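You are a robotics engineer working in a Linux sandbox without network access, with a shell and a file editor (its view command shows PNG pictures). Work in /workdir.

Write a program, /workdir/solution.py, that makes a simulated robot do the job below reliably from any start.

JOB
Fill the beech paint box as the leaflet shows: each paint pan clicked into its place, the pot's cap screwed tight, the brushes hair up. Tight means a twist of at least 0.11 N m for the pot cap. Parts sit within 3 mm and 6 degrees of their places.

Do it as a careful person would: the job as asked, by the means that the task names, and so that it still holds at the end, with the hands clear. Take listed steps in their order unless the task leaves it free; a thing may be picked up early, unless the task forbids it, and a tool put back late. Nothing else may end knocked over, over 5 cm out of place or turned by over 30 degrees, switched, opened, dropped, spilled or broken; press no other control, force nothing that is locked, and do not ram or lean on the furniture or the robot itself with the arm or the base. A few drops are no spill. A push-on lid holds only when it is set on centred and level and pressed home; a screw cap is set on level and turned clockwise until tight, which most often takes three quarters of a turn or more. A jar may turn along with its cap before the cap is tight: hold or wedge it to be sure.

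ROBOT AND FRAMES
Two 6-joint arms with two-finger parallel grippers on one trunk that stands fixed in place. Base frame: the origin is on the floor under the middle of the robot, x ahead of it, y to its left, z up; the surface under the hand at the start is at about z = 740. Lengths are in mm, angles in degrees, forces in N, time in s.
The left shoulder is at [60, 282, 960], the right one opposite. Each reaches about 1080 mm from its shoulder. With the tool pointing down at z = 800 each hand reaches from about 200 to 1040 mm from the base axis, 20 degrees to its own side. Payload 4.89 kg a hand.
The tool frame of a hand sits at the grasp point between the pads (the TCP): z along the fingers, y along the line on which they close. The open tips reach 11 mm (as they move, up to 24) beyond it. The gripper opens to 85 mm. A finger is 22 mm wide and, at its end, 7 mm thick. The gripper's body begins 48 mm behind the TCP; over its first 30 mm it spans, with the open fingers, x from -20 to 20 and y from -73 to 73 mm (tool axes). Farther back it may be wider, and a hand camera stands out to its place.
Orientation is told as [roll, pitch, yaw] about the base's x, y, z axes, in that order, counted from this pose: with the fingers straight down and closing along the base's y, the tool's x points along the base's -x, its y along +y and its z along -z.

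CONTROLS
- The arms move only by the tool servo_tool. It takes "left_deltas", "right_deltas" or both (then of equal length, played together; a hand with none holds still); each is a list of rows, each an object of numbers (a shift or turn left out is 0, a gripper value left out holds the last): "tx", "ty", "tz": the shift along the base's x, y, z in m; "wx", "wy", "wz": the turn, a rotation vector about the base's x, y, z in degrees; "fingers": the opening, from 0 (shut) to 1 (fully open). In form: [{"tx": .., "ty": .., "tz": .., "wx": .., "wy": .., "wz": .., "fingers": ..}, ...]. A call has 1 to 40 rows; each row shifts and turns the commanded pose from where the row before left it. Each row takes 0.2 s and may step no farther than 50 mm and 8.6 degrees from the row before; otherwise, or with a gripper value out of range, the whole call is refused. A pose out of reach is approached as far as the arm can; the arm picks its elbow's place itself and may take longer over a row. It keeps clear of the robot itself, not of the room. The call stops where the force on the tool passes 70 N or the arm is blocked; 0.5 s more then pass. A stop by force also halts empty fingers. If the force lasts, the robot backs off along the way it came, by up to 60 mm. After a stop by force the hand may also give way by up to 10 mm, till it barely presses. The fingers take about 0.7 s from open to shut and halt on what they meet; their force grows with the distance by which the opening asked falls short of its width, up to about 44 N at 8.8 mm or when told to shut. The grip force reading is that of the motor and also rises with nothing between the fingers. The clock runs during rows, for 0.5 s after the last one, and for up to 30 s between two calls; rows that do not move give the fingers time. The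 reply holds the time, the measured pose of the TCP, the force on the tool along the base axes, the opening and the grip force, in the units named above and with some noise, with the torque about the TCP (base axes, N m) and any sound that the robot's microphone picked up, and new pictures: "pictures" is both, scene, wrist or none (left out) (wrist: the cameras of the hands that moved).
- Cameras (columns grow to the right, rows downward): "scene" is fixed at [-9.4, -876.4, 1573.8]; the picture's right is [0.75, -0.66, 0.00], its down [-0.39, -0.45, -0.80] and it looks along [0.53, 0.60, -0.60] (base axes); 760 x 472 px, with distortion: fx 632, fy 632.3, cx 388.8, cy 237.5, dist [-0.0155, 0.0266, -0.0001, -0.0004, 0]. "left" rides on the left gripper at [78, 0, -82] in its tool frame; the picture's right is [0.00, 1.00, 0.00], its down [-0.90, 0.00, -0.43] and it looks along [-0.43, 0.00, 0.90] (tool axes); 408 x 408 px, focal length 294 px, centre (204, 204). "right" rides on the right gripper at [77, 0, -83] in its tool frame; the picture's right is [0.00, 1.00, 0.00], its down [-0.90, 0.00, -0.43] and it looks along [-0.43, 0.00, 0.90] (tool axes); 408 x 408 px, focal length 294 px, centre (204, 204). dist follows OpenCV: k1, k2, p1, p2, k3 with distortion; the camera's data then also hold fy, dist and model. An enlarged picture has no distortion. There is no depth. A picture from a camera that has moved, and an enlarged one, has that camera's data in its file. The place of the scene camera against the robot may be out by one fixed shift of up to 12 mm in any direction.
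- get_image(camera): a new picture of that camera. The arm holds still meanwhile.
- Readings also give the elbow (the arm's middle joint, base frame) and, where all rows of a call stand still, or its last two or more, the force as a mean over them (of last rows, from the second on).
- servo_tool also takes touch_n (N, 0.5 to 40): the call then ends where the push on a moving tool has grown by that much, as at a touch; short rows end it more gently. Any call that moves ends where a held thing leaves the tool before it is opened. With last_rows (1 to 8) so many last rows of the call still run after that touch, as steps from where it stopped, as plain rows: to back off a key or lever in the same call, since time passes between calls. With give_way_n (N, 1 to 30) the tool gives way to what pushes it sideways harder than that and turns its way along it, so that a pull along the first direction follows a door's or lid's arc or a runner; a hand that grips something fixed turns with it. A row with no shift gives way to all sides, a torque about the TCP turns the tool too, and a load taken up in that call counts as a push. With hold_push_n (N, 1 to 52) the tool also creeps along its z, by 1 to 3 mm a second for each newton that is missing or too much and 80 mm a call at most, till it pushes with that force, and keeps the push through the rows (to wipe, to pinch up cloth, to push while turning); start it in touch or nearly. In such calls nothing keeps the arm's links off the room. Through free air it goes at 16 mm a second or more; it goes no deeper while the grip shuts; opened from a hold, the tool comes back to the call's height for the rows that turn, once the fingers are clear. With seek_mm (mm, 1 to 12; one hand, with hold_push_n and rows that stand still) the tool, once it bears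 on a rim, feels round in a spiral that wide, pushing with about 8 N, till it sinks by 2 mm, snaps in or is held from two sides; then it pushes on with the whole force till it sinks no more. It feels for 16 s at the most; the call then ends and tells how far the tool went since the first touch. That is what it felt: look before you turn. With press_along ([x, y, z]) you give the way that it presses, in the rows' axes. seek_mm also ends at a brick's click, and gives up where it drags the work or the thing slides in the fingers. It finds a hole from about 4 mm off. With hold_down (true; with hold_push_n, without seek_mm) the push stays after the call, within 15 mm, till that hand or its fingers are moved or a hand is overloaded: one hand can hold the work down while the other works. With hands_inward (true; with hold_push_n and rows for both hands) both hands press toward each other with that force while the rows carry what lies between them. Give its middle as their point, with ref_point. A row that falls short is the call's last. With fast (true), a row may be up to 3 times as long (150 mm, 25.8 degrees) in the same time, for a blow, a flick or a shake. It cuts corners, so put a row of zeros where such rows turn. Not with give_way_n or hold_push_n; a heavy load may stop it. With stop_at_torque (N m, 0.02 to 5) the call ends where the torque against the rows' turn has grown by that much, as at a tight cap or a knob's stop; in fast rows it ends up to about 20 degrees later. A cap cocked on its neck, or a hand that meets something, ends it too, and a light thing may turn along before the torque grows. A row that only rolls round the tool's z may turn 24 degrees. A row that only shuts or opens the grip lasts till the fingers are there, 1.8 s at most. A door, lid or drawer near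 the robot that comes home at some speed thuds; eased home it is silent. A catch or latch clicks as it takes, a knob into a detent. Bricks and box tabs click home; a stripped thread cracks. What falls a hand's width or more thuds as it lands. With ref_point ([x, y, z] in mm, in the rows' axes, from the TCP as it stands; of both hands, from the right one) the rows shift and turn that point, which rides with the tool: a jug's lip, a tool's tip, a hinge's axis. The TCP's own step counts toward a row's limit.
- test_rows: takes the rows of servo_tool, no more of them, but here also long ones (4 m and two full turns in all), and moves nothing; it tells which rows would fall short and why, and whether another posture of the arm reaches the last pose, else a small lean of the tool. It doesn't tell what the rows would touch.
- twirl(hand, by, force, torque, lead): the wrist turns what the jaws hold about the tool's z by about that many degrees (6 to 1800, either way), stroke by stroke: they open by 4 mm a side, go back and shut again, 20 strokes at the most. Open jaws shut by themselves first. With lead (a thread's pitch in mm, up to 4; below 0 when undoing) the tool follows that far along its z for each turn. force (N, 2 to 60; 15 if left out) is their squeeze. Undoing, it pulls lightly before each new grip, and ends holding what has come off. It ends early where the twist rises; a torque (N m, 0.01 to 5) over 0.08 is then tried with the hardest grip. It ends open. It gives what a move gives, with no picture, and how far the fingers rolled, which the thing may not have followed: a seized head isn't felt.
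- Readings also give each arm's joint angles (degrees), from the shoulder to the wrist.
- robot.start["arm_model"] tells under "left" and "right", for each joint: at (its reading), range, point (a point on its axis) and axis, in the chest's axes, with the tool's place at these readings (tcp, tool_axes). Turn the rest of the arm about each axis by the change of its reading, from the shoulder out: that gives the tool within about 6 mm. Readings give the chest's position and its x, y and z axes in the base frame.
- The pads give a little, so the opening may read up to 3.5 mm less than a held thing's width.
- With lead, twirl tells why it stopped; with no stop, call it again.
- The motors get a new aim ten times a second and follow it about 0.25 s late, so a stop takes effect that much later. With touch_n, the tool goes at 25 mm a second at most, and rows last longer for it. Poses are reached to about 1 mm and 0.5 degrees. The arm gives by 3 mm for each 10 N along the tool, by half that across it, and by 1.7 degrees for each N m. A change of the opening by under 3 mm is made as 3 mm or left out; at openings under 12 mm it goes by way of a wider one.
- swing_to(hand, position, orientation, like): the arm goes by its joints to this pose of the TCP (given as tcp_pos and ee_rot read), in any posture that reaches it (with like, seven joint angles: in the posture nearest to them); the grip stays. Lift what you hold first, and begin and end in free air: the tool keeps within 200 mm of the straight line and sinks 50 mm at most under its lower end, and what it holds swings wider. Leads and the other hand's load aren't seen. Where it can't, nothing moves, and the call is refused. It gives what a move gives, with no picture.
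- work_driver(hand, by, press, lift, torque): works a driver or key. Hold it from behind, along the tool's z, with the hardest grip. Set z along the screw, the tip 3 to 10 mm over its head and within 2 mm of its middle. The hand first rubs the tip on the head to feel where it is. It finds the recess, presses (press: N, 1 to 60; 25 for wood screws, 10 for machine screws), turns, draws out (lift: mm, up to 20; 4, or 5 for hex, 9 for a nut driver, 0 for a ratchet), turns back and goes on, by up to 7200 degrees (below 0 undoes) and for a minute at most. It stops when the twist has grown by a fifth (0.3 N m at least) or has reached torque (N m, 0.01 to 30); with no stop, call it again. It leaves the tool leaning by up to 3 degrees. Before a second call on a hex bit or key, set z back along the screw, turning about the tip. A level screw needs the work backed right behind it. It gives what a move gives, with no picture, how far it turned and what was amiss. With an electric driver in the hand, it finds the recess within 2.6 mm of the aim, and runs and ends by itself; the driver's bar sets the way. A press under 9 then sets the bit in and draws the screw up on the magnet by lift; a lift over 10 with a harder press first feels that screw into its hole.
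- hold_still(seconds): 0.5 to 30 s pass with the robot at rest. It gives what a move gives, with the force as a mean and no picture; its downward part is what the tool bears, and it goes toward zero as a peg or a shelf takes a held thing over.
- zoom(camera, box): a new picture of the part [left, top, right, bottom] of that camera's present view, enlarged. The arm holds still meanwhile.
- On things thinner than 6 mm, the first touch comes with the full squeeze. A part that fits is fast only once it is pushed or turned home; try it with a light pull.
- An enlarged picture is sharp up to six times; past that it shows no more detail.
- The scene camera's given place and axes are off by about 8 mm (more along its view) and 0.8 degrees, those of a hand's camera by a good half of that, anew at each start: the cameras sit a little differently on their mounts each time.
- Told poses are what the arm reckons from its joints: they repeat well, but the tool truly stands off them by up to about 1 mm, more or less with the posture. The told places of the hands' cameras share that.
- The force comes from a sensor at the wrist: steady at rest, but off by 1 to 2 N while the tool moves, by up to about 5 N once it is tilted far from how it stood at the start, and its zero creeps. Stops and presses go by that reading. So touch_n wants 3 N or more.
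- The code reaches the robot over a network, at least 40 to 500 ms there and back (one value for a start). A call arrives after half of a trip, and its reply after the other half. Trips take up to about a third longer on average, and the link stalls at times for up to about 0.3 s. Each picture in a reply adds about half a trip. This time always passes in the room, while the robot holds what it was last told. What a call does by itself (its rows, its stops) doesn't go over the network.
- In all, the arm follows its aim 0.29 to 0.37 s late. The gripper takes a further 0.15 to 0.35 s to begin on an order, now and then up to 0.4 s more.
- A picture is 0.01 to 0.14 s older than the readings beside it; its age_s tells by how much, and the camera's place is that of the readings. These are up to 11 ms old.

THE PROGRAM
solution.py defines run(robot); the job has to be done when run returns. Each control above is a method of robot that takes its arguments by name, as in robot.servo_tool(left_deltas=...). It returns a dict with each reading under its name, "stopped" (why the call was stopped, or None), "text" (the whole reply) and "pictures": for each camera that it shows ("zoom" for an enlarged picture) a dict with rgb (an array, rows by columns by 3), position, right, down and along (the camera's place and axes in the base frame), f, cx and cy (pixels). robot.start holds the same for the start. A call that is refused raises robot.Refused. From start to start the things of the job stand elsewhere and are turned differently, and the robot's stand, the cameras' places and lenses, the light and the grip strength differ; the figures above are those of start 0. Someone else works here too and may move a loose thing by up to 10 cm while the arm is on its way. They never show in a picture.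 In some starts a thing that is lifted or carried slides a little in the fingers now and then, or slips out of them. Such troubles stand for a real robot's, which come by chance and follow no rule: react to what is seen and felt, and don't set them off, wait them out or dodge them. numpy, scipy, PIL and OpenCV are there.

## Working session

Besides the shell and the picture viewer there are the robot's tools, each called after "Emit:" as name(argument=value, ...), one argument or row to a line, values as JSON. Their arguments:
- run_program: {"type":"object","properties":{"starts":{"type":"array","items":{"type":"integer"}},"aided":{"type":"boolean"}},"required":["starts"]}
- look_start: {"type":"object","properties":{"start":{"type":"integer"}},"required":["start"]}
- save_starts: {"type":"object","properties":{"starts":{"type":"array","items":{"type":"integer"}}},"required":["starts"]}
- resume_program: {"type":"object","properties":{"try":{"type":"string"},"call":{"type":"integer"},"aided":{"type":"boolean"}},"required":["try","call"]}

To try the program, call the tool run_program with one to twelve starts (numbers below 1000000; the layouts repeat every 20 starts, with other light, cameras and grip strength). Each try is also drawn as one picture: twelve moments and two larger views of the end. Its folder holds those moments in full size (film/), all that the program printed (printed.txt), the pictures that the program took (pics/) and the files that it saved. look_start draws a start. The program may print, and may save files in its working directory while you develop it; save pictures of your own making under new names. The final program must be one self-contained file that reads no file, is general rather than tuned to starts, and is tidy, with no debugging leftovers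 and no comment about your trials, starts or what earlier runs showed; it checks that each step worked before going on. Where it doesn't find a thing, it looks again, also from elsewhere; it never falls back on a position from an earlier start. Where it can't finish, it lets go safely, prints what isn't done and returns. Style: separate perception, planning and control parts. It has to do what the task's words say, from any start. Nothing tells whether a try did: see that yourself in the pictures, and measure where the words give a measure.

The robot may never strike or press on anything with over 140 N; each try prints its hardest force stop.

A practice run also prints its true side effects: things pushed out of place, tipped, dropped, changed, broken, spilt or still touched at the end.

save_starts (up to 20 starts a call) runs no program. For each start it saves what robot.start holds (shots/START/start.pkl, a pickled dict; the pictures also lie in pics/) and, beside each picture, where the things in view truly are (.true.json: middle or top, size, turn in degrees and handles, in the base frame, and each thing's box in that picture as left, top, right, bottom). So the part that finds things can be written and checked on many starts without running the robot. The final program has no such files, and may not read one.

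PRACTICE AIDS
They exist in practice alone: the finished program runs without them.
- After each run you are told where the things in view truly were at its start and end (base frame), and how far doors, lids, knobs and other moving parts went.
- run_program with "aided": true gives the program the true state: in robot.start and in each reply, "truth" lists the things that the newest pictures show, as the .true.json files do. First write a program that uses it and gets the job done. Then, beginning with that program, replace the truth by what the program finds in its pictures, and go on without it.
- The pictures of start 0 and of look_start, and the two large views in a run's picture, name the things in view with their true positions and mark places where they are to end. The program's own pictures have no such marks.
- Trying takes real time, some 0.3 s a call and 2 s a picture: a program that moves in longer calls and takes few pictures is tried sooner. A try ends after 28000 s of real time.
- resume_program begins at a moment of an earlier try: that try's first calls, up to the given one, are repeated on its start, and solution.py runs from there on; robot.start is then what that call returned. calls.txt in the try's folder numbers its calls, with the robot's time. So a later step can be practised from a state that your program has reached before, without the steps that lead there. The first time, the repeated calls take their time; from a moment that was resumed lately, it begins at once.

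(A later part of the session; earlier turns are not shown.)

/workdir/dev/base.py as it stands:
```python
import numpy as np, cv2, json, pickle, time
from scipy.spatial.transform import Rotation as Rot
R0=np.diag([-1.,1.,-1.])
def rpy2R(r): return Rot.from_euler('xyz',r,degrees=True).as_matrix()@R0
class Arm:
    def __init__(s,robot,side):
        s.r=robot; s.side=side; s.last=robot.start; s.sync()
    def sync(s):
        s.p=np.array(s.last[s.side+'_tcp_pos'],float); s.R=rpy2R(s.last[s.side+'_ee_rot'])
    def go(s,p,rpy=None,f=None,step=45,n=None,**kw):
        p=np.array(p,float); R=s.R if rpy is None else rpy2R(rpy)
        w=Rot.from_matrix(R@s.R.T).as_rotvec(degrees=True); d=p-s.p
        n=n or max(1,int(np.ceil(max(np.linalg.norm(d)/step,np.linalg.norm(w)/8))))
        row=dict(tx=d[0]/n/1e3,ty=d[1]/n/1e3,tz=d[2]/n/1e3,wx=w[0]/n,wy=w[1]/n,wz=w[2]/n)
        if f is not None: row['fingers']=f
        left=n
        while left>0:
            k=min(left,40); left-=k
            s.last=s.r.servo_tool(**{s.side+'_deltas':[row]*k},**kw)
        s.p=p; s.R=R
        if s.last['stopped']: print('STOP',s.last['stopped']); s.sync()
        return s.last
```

```bash
cd /workdir; ls -R runs/002_start0; cut -c1-1500 runs/002_start0/printed.txt | head -80; cat runs/002_start0/calls.txt | cut -c1-300; cat > dev/mont.py <<'EOF'
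import sys
from PIL import Image, ImageDraw
out=sys.argv[1]; cols=int(sys.argv[2]); sc=float(sys.argv[3]); fs=sys.argv[4:]
ims=[Image.open(f).convert('RGB') for f in fs]
ims=[i.resize((int(i.width*sc),int(i.height*sc)),Image.LANCZOS) for i in ims]
w=max(i.width for i in ims); h=max(i.height for i in ims)
W=Image.new('RGB',(w*cols,h*((len(ims)+cols-1)//cols)))
for k,i in enumerate(ims):
    ImageDraw.Draw(i).text((2,2),fs[k].split('/')[-1][:-4],fill=(255,255,0))
    W.paste(i,(w*(k%cols),h*(k//cols)))
W.save(out)
EOF
python3 dev/mont.py viz/m.png 3 1.5 runs/002_start0/pics/*zoom*.png
```

```text
runs/002_start0:
calls.txt
film
film.png
pics
printed.txt
solution.py

runs/002_start0/film:
00_0s.png
01_0s.png
02_0s.png
03_6s.png
04_6s.png
05_6s.png
06_6s.png
07_6s.png
08_6s.png
09_10s.png
10_10s.png
11_10s.png

runs/002_start0/pics:
000_left.json
000_left.png
000_right.json
000_right.png
000_scene.json
000_scene.png
002_right.json
002_right.png
003_zoom.json
003_zoom.png
004_zoom.json
004_zoom.png
005_zoom.json
005_zoom.png
007_zoom.json
007_zoom.png
008_zoom.json
008_zoom.png
009_right.json
009_right.png
010_zoom.json
010_zoom.png
['Refused', 'start']
[{"name": "beech paint box", "centre": [682.0, 7.0, 763.0], "size": [250.0, 153.0, 46.0], "yaw": 101.0, "tilt": 0, "foot_top_z": [740.0, 786.0]}, {"name": "red paintbrush", "centre": [752.0, -280.0, 756.0], "size": [9.0, 9.0, 131.0], "yaw": -176.0, "tilt": 90, "foot_top_z": [751.0, 762.0]}, {"name": "green paintbrush", "centre": [801.0, -273.0, 756.0], "size": [9.0, 9.0, 128.0], "yaw": 8.0, "tilt": 90, "foot_top_z": [751.0, 762.0]}, {"name": "mixing dish", "centre": [656.0, -218.0, 748.0], "size": [48.0, 48.0, 17.0], "yaw": -136.0, "tilt": 0, "foot_top_z": [740.0, 757.0]}, {"name": "square water pot", "centre": [884.0, -345.0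, 762.0], "size": [36.0, 36.0, 44.0], "yaw": 105.0, "tilt": 0, "foot_top_z": [740.0, 784.0]}, {"name": "block eraser", "centre": [572.0, -172.0, 748.0], "size": [42.0, 18.0, 16.0], "yaw": 151.0, "tilt": 0, "foot_top_z": [740.0, 756.0]}, {"name": "yellow paint pan", "centre": [846.0, 403.0, 745.0], "size": [19.0, 30.0, 10.0], "yaw": 40.0, "tilt": 0, "foot_top_z": [740.0, 750.0]}, {"name": "orange paint pan", "centre": [778.0, 237.0, 745.0], "size": [19.0, 30.0, 10.0], "yaw": 154.0, "tilt": 0, "foot_top_z": [740.0, 750.0]}, {"name": "red paint pan", "centre": [849.0, 102.0, 745.0], "size": [19.0, 30.0, 10.0], "yaw": 100.0, "tilt": 0, "foot_top_z": [740.0, 750.0]}, {"name": "pink paint pan", "centre": [561.0, 240.0, 745.0], "size": [19.0, 30.0, 10.0], "yaw": 120.0, "tilt": 0, "foot_top_z": [740.0, 750.0]}, {"name": "purple paint pan", "centre": [717.0, 228.0
clock: 3.9
left_tcp_pos: [449.7, 450.1, 1049.8]
left_ee_rot: [0.0, 0.0, 0.0]
left_wrist_force: [0.2, -0.2, 0.0]
left_moment: [0.05, 0.03, -0.01]
left_finger_gap: 85.1
left_grip_force: 0.0
left_joint angles: [-24.5, -16.0, 0.0, 117.3, 101.2, 90.0, -24.5]
left_elbow: [-44.0, 365.0, 1367.9]
right_tcp_pos: [699.4, -60.5, 1049.9]
right_ee_rot: [0.1, -29.8, -0.1]
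right_wrist_force: [-0.8, 0.5, -0.1]
right_moment: [-0.09, -0.1, -0.06]
right_finger_gap: 85.1
right_grip_force: 0.0
right_joint angles: [22.4, 22.4, 0.0, 88.5, 138.8, 100.8, 19.7]
right_elbow: [207.0, -352.1, 1353.1]
right joints allow a turn about the tool's z of: [150.0, -190.0]
chest position: [-0.0, 0.0, 960.1]
chest axes: [[1.0, 0.0001, 0.0], [-0.0001, 1.0, -0.0001], [0.0, 0.0001, 1.0]] 2.149493932723999
{'stopped': None, 'clock': 3.9, 'left_tcp_pos': [449.7, 450.1, 1049.8], 'left_ee_rot': [0.0, 0.0, 0.0], 'left_wrist_force': [0.2, -0.2, 0.0], 'left_moment': [0.05, 0.03, -0.01], 'left_finger_gap': 85.1, 'left_grip_force': 0.0, 'left_joint angles': [-24.5, -16.0, 0.0, 117.3, 101.2, 90.0, -24.5], 'left_elbow': [-44.0, 365.0, 1367.9], 'right_tcp_pos': [699.4, -60.5, 1049.9], 'right_ee_rot': [0.1, -29.8, -0.1], 'right_wrist_force': [-0.8, 0.5, -0.1], 'right_moment': [-0.09, -0.1, -0.06], 'right_finger_gap': 85.1, 'right_grip_force': 0.0, 'right_joint angles': [22.4, 22.4, 0.0, 88.5, 138.8, 100.8, 19.7], 'right_elbow': [207.0, -352.1, 1353.1], "right joints allow a turn about the tool's z of": [150.0, -190.0], 'chest position': [-0.0, 0.0, 960.1], 'chest axes': [[1.0, 0.0001, 0.0], [-0.0001, 1.0, -0.0001], [0.0, 0.0001, 1.0]], 'truth': [{'name': 'beech paint box', 'centre': [682.0, 7.0, 763.0], 'size': [250.0, 153.0, 46.0], 'yaw': 101.0, 'tilt': 0, 'foot_top_z': [740.0, 786.0]}, {'name': 'red paintbrush', 'centre': [752.0, -280.0, 756.0], 'size': [9.0, 9.0, 131.0], 'yaw': -176.0, 'tilt': 90, 'foot_top_z': [751.0, 762.0]}, {'name': 'green paintbrush', 'centre': [801.0, -273.0, 756.0], 'size': [9.0, 9.0, 128.0], 'yaw': 8.0, 'tilt': 90, 'foot_top_z': [751.0, 762.0]}, {'name': 'mixing dish', 'centre': [656.0, -218.0, 748.0], 'size': [48.0, 48.0, 17.0], 'yaw': -136.0, 'tilt':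 0, 'foot_top_z': [740.0, 757.0]}, {'name': 'square water pot', 'centre': [884.0, -345.0, 762.0], 'size': [36.0,
1.00 times; it has an f, cx and cy of its own {'position': array([ 591.3,  -61.1, 1082.6]), 'right': array([-6.0e-04,  1.0e+00,  4.5e-03]), 'down': array([ 0.5658, -0.0033,  0.8245]), 'along': array([ 0.8245,  0.003 , -0.5658]), 'f': 294.3, 'cx': 204.0, 'cy': 204.0, 'age_s': 0.039, 'rgb': (408, 408, 3)} 0.7456691265106201
2.65 times; it has an f, cx and cy of its own {'position': array([ 591.2,  -61.1, 1082.7]), 'right': array([-6.0e-04,  1.0e+00,  4.6e-03]), 'down': array([ 0.566 , -0.0034,  0.8244]), 'along': array([ 0.8244,  0.003 , -0.566 ]), 'f': 779.8, 'cx': 408.0, 'cy': 408.0, 'age_s': 0.03, 'rgb': (408, 408, 3)} 0.7942960262298584
2.65 times; it has an f, cx and cy of its own {'position': array([ 591.3,  -61.1, 1082.7]), 'right': array([-6.0e-04,  1.0e+00,  4.5e-03]), 'down': array([ 0.566 , -0.0034,  0.8243]), 'along': array([ 0.8243,  0.003 , -0.566 ]), 'f': 779.8, 'cx': 0.0, 'cy': 408.0, 'age_s': 0.052, 'rgb': (408, 408, 3)} 0.7028982639312744
2.65 times; it has an f, cx and cy of its own {'position': array([ 591.3,  -61.1, 1082.7]), 'right': array([-6.0e-04,  1.0e+00,  4.5e-03]), 'down': array([ 0.566 , -0.0034,  0.8243]), 'along': array([ 0.8243,  0.003 , -0.566 ]), 'f': 779.8, 'cx': 408.0, 'cy': 90.1, 'age_s': 0.033, 'rgb': (408, 408, 3)} 0.9118659496307373
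2.65 times; it has an f, cx and cy of its own {'position': array([ 591.3,  -61.1, 1082.7]), 'right': array([-6.0e-04,  1.0e+00,  4.5e-03]), 'down': array([ 0.566 , -0.0034,  0.8244]), 'along': array([ 0.8244,  0.003 , -0.566 ]), 'f': 779.8, 'cx': 0.0, 'cy': 90.1, 'age_s': 0.051, 'rgb': (408, 408, 3)} 0.7521750926971436
clock: 9.4
left_tcp_pos: [449.8, 450.0, 1049.8]
left_ee_rot: [0.0, 0.0, 0.0]
left_wrist_force: [0.4, -0.2, 0.0]
left_moment: [0.03, 0.06, 0.0]
left_finger_gap: 85.1
left_grip_force: 0.1
left_joint angles: [-24.5, -16.0, 0.0, 117.3, 101.3, 90.0, -24.5]
left_elbow: [-44.0, 365.0, 1367.9]
right_tcp_pos: [700.0, 0.3, 900.2]
right_ee_rot: [-0.3, 25.1, 0.0]
right_wrist_force: [0.5, -0.3, 0.3]
right_moment: [0.07, 0.01, 0.0]
right_finger_gap: 85.1
right_grip_force: 0.1
right_joint angles: [20.5, 58.1, 0.0, 35.6, 69.9, 81.7, 18.7]
right_elbow: [395.1, -286.9, 1185.0]
right joints allow a turn about the tool's z of: [150.0, -190.0]
chest position: [0.1, 0.0, 960.1]
chest axes: [[1.0, 0.0001, -0.0001], [-0.0001, 1.0, -0.0001], [0.0001, 0.0001, 1.0]]
1 1.9 s servo_tool
2 3.9 s servo_tool
3 4.4 s zoom
4 5.0 s zoom
5 5.6 s zoom
6 6.1 s zoom
7 6.8 s zoom
8 9.4 s servo_tool
9 10.0 s zoom
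```

View /workdir/viz/m.png

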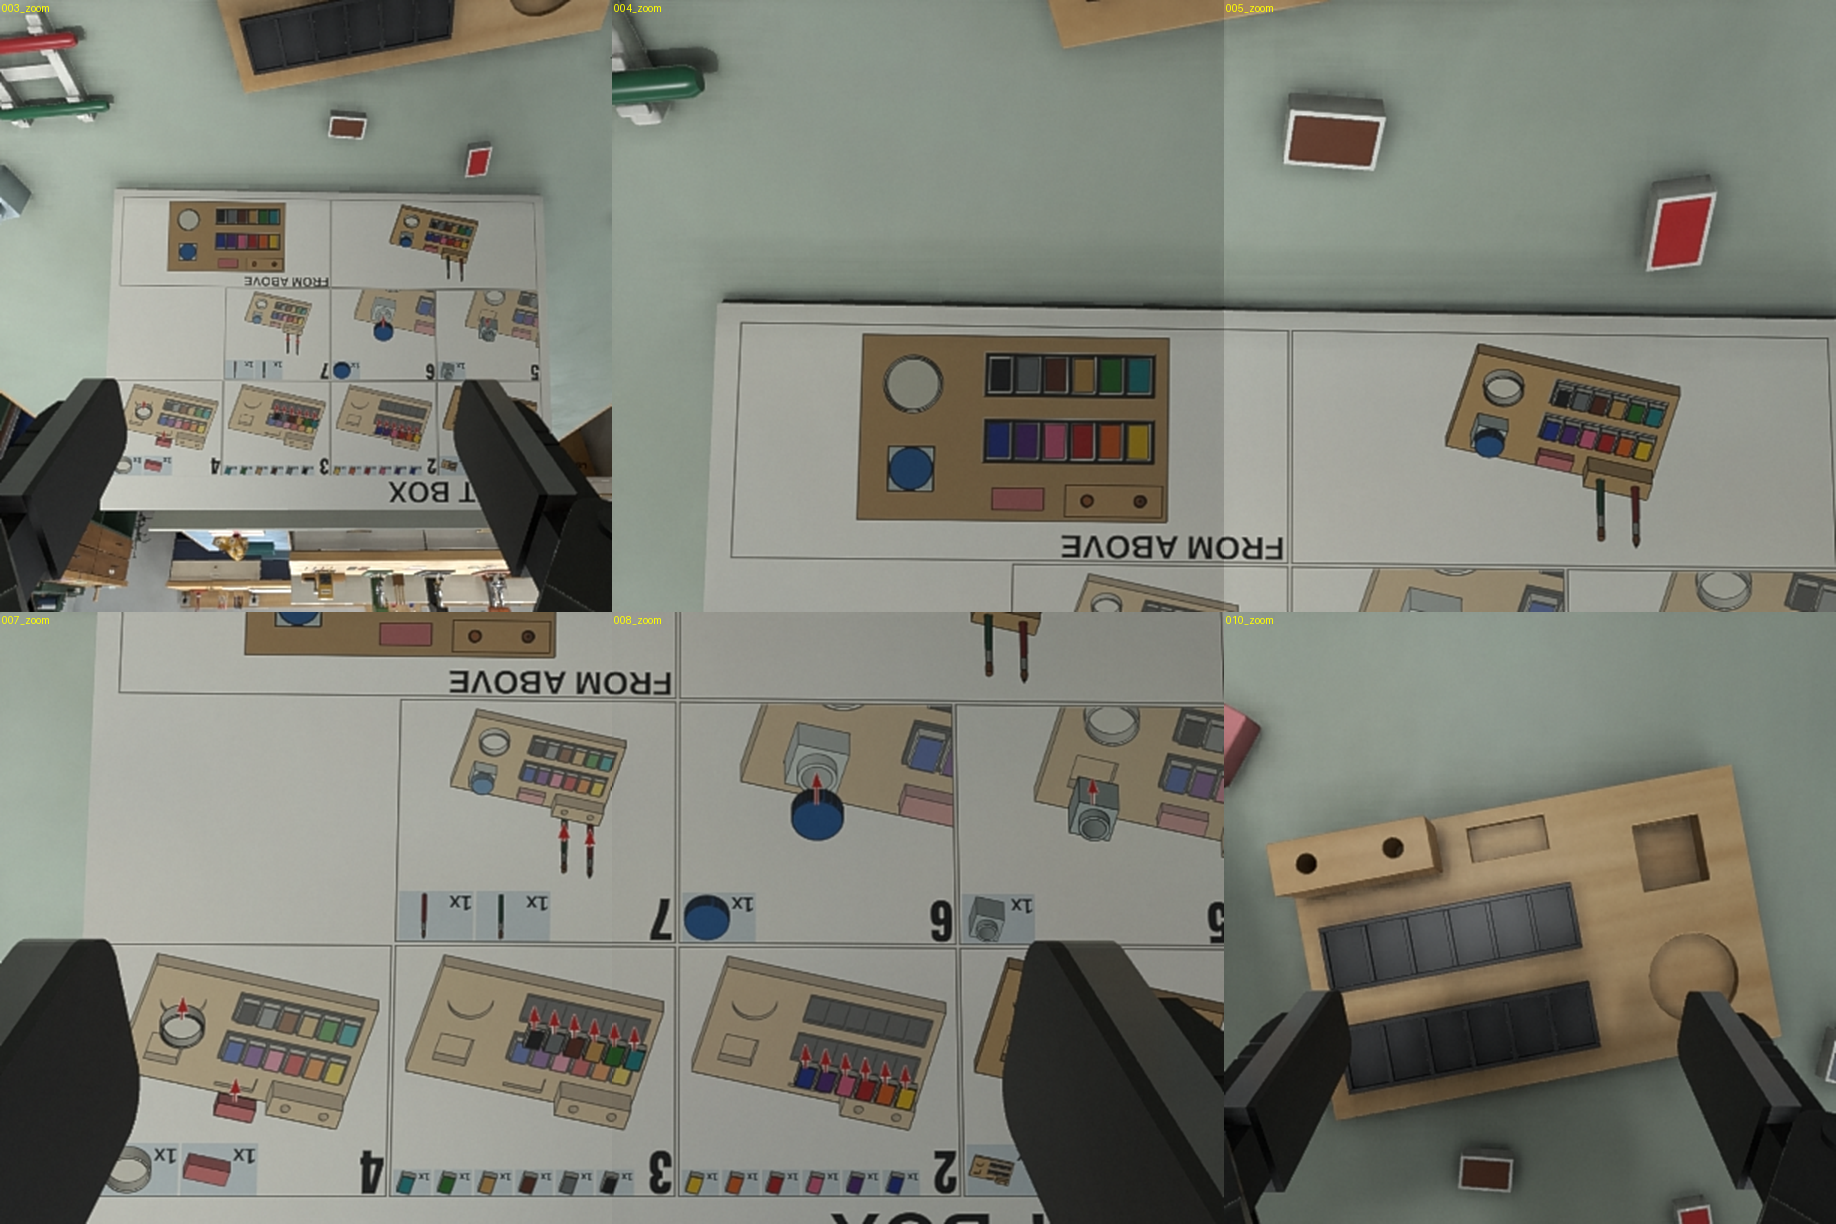

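```bash
cd /workdir; python3 -c "
from PIL import Image
import numpy as np,cv2
W=Image.new('RGB',(408*5,408*4))
for s in range(20):
    W.paste(Image.open(f'shots/{s}/pics/000_right.png').rotate(180),(408*(s%5),408*(s//5)))
W.save('viz/m.png')
W=Image.new('RGB',(760*2,472*4))
for s in range(12,20):
    W.paste(Image.open(f'shots/{s}/pics/000_scene.png'),(760*(s%2),472*((s-12)//2)))
W.save('viz/m2.png')
"
```

```text
(no output)
```

View /workdir/viz/m.png

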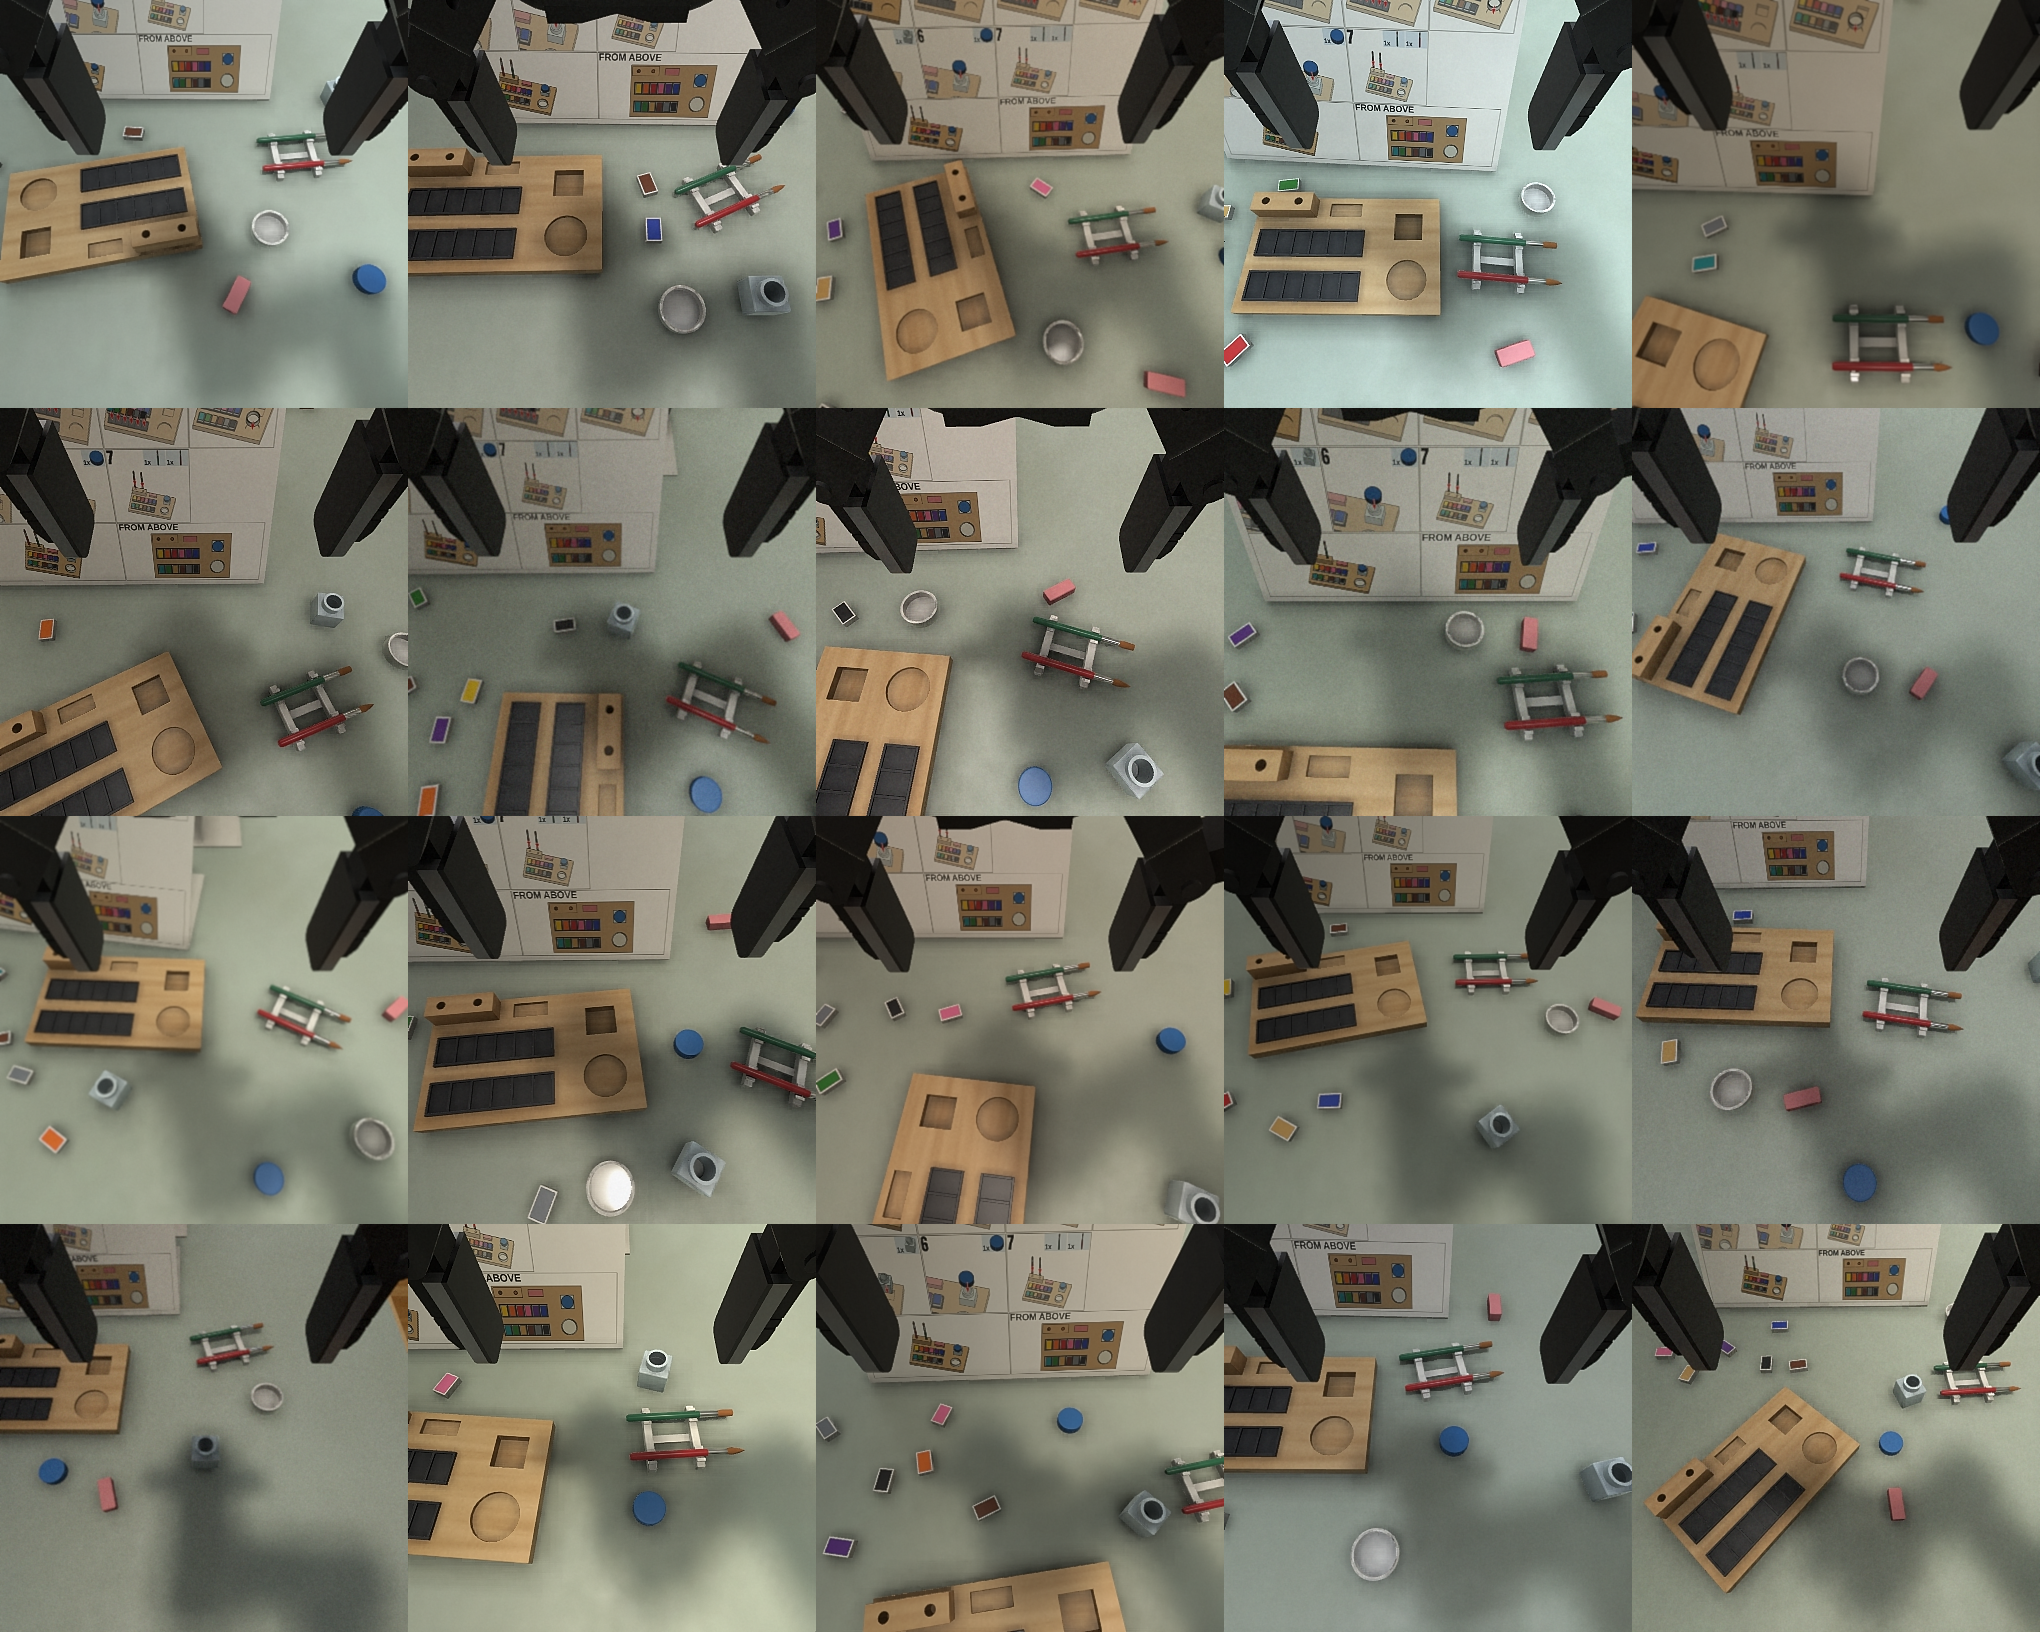

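View /workdir/viz/m2.png

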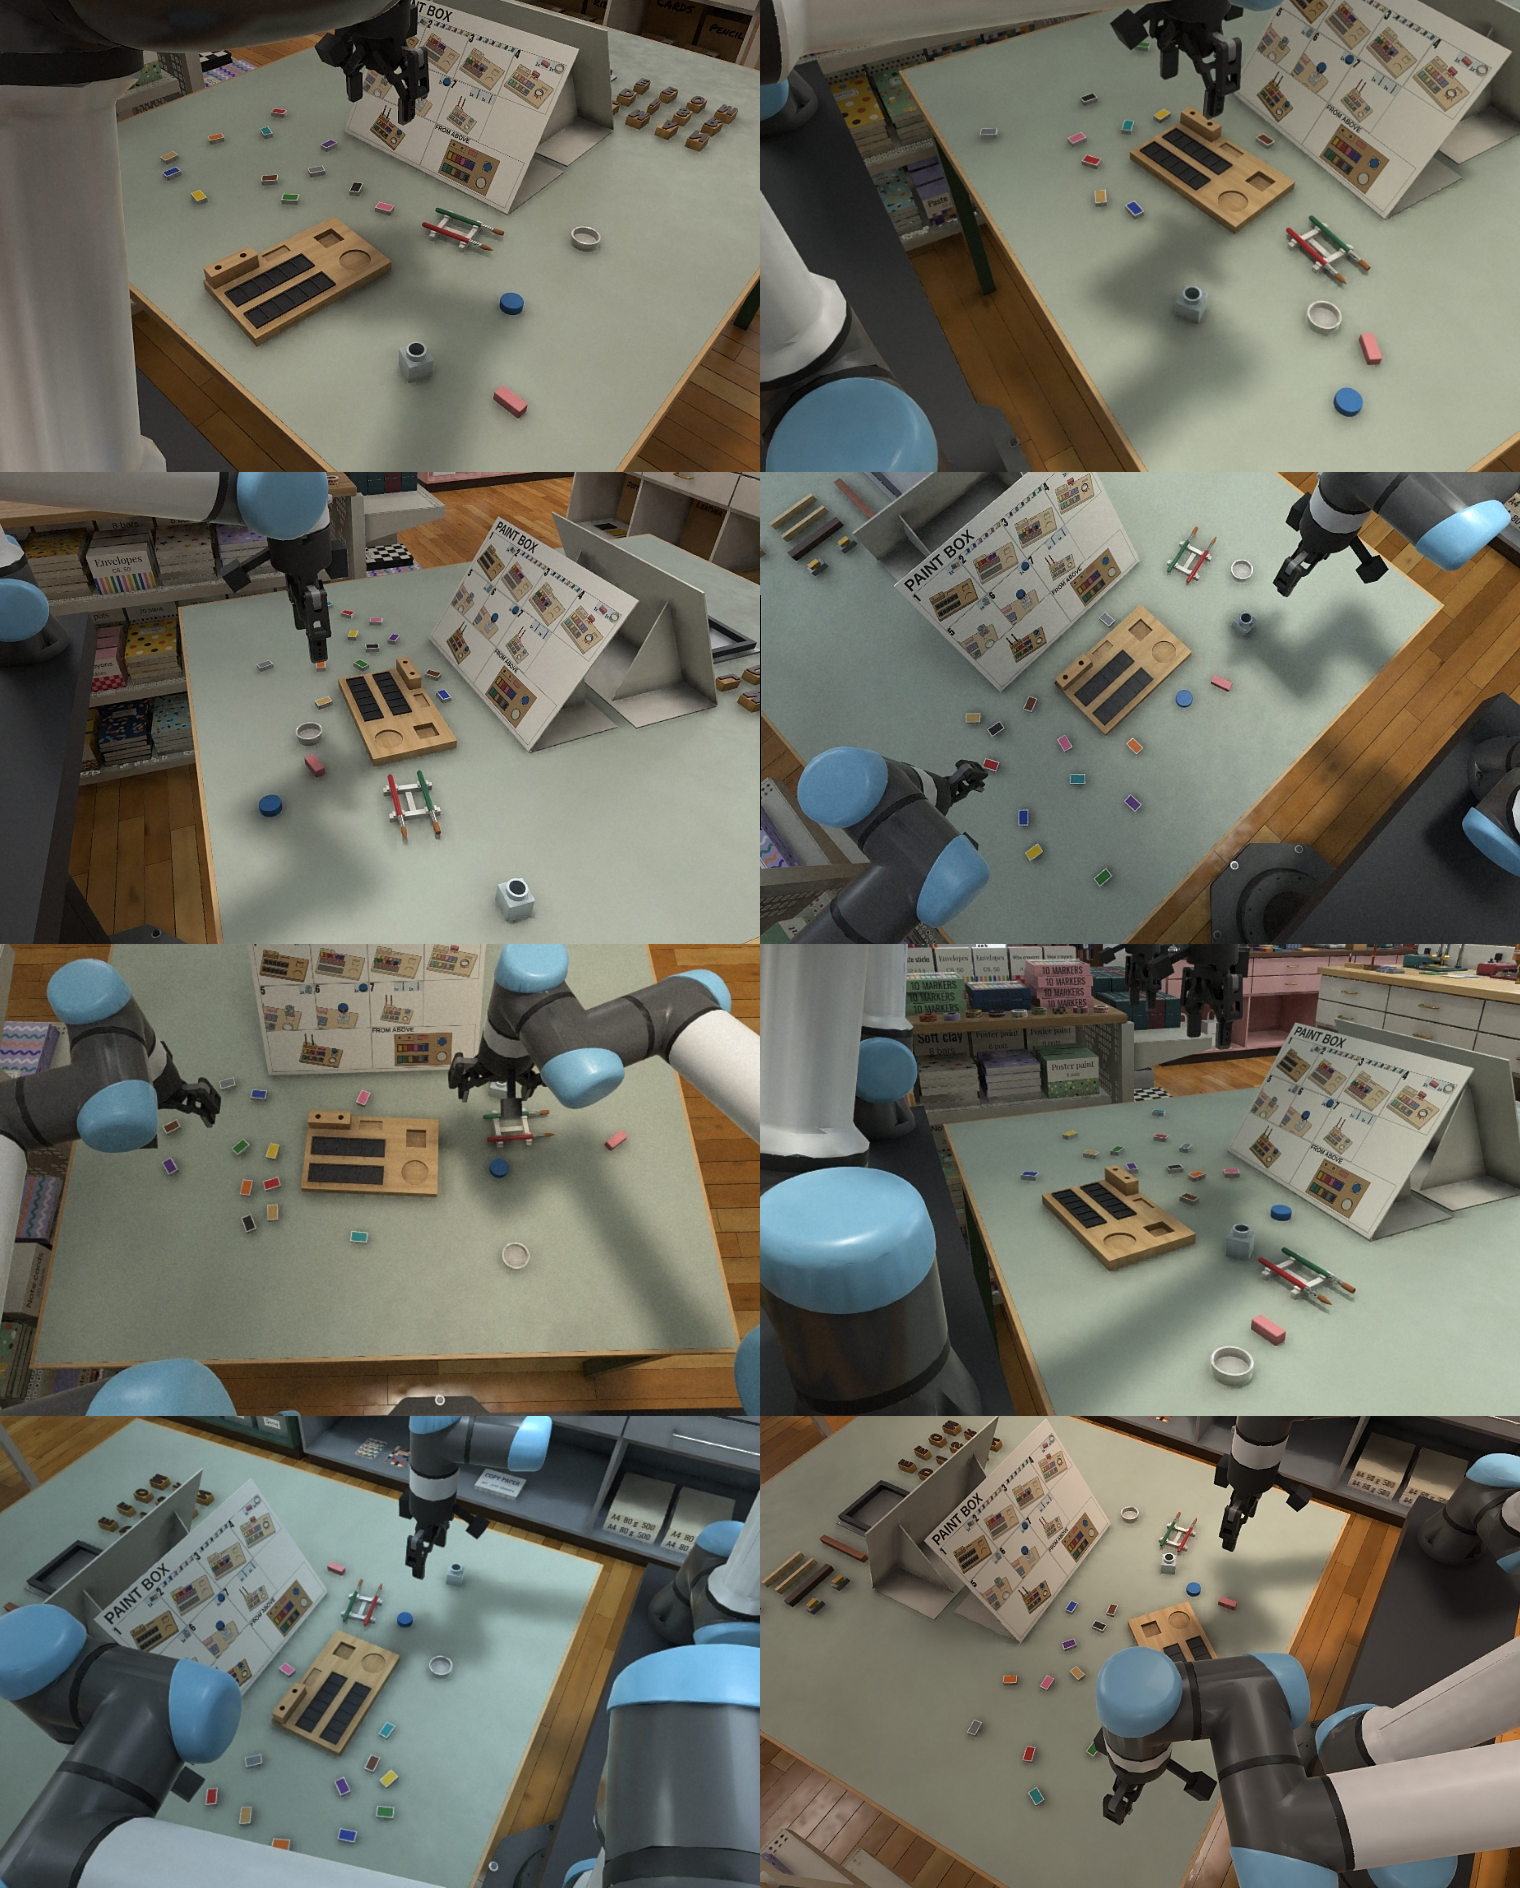

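```bash
cd /workdir; cat >> dev/base.py <<'EOF'
CAM=np.array([78.,0,-82.]); ALONG=np.array([-0.4305,0,0.9026])
def aim(arm,tgt,dist,rpy,f=None):
    R=rpy2R(rpy); p=np.array(tgt,float)-R@(CAM+ALONG*dist)
    return arm.go(p,rpy,f=f)
PICS=[]
def zoom(arm,k,c=(204,204),tag=''):
    h=204/k
    z=arm.r.zoom(camera=arm.side,box=[c[0]-h,c[1]-h,c[0]+h,c[1]+h])
    d=dict(z['pictures']['zoom']); d['tag']=tag; d['side']=arm.side
    src=z if arm.side+'_tcp_pos' in z else arm.last
    d['tcp']=src[arm.side+'_tcp_pos']; d['rot']=src[arm.side+'_ee_rot']; d['gap']=src[arm.side+'_finger_gap']
    PICS.append(d); return d
def zoom_at(arm,k,P,tag=''):
    R=rpy2R(arm.last[arm.side+'_ee_rot']); q=R.T@(np.array(P,float)-arm.last[arm.side+'_tcp_pos'])-CAM
    z=q@ALONG; u=204+294.3*q[1]/z; v=204+294.3*(q@np.array([-0.9026,0,-0.4305]))/z
    h=204/k
    return zoom(arm,k,(float(np.clip(u,h,408-h)),float(np.clip(v,h,408-h))),tag)
def save(name='pics.pkl'): pickle.dump(PICS,open(name,'wb'))
EOF
cat dev/base.py > solution.py; cat >> solution.py <<'EOF'
def run(robot):
    R=Arm(robot,'right'); L=Arm(robot,'left')
    L.go([450,520,1050])
    B=np.array([682,7,758.])
    a=np.radians(101); ex=np.array([np.cos(a),np.sin(a),0]); ey=np.array([-np.sin(a),np.cos(a),0])
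    for yaw,pitch in ((11,25),(101,10),(-79,10),(-169,25),(11,-10)):
        aim(R,B,300,[0,pitch,yaw]); z=zoom(R,1,tag='box')
        for i in (-85,0,85):
            for j in (-35,35):
                zoom_at(R,3,B+ex*i+ey*j,tag='box')
    R.go([600,-200,950],[0,0,0])
    for name,P in (('dish',[656,-218,750]),('eraser',[572,-172,750]),('pot',[884,-345,765]),('cap',[582,-372,750]),('brush',[776,-277,756]),('pan',[816,-19,748])):
        for rpy in ([0,25,0],[0,-25,0],[0,-20,70]):
            aim(R,P,220,rpy); zoom_at(R,2 if name=='brush' else 4.5,P,tag=name)
    save()
EOF
```

```text
(no output)
```

Emit:
run_program(
  starts=[0],
  aided=true,
)

```text
start 0: the program ran to its end; ended at 98 s after 78 calls; force stops 0; side effects: none; picture: runs/003_start0/film.png
truly, at the start (base frame, mm): beech paint box middle [682.0, 7.0, 763.0], turned 101.0 degrees; red paintbrush middle [752.0, -280.0, 756.0], turned -176.0 degrees; green paintbrush middle [801.0, -273.0, 756.0], turned 8.0 degrees; mixing dish middle [656.0, -218.0, 748.0], turned -136.0 degrees; square water pot middle [884.0, -345.0, 762.0], turned 105.0 degrees; block eraser middle [572.0, -172.0, 748.0], turned 151.0 degrees; yellow paint pan middle [846.0, 403.0, 745.0], turned 40.0 degrees; orange paint pan middle [778.0, 237.0, 745.0], turned 154.0 degrees; red paint pan middle [849.0, 102.0, 745.0], turned 100.0 degrees; pink paint pan middle [561.0, 240.0, 745.0], turned 120.0 degrees; purple paint pan middle [717.0, 228.0, 745.0], turned -91.0 degrees; blue paint pan middle [778.0, 305.0, 745.0], turned -109.0 degrees; teal paint pan middle [563.0, 421.0, 745.0], turned -152.0 degrees; green paint pan middle [922.0, 288.0, 745.0], turned 117.0 degrees; beige paint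 pan middle [639.0, 231.0, 745.0], turned 33.0 degrees; brown paint pan middle [816.0, -19.0, 745.0], turned -4.0 degrees
truly, at the end (base frame, mm): beech paint box middle [682.0, 7.0, 763.0], turned 101.0 degrees; red paintbrush middle [752.0, -280.0, 756.0], turned -176.0 degrees; green paintbrush middle [801.0, -273.0, 756.0], turned 8.0 degrees; mixing dish middle [656.0, -218.0, 748.0], turned -136.0 degrees; square water pot middle [884.0, -345.0, 762.0], turned 105.0 degrees; block eraser middle [572.0, -172.0, 748.0], turned 151.0 degrees; yellow paint pan middle [846.0, 403.0, 745.0], turned 40.0 degrees; orange paint pan middle [778.0, 237.0, 745.0], turned 154.0 degrees; red paint pan middle [849.0, 102.0, 745.0], turned 100.0 degrees; pink paint pan middle [561.0, 240.0, 745.0], turned 120.0 degrees; purple paint pan middle [717.0, 228.0, 745.0], turned -91.0 degrees; blue paint pan middle [778.0, 305.0, 745.0], turned -109.0 degrees; teal paint pan middle [563.0, 421.0, 745.0], turned -152.0 degrees; green paint pan middle [922.0, 288.0, 745.0], turned 117.0 degrees; beige paint pan middle [639.0, 231.0, 745.0], turned 33.0 degrees; brown paint pan middle [816.0, -19.0, 745.0], turned -4.0 degrees
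```

```bash
cd /workdir; ls runs/003_start0; cat runs/003_start0/printed.txt; cat > dev/show.py <<'EOF'
import sys,pickle,numpy as np,cv2
def montage(ims,cols,out,sc=1.0,labels=None):
    ims=[cv2.resize(i,None,fx=sc,fy=sc,interpolation=cv2.INTER_CUBIC if sc>=1 else cv2.INTER_AREA) if sc!=1 else i.copy() for i in ims]
    h=max(i.shape[0] for i in ims); w=max(i.shape[1] for i in ims)
    W=np.zeros((h*((len(ims)+cols-1)//cols),w*cols,3),np.uint8)
    for k,i in enumerate(ims):
        i=np.ascontiguousarray(i)
        if i.ndim==2: i=np.dstack([i]*3)
        if labels: cv2.putText(i,str(labels[k]),(2,12),0,0.45,(255,255,0),1)
        W[h*(k//cols):h*(k//cols)+i.shape[0],w*(k%cols):w*(k%cols)+i.shape[1]]=i
    cv2.imwrite(out,W[...,::-1])
if __name__=='__main__':
    P=pickle.load(open(sys.argv[1],'rb')); idx=eval(sys.argv[2]); cols=int(sys.argv[3]); sc=float(sys.argv[4])
    montage([P[i]['rgb'] for i in idx],cols,'viz/m.png',sc,[f"{i} {P[i]['tag']}" for i in idx])
EOF
python3 dev/show.py runs/003_start0/pics.pkl "list(range(1,7))+list(range(29,35))" 4 1.2; cp viz/m.png viz/m2.png;  python3 dev/show.py runs/003_start0/pics.pkl "range(35,53)" 5 1
```

```text
calls.txt
film
film.png
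pics
pics.pkl
printed.txt
solution.py
```

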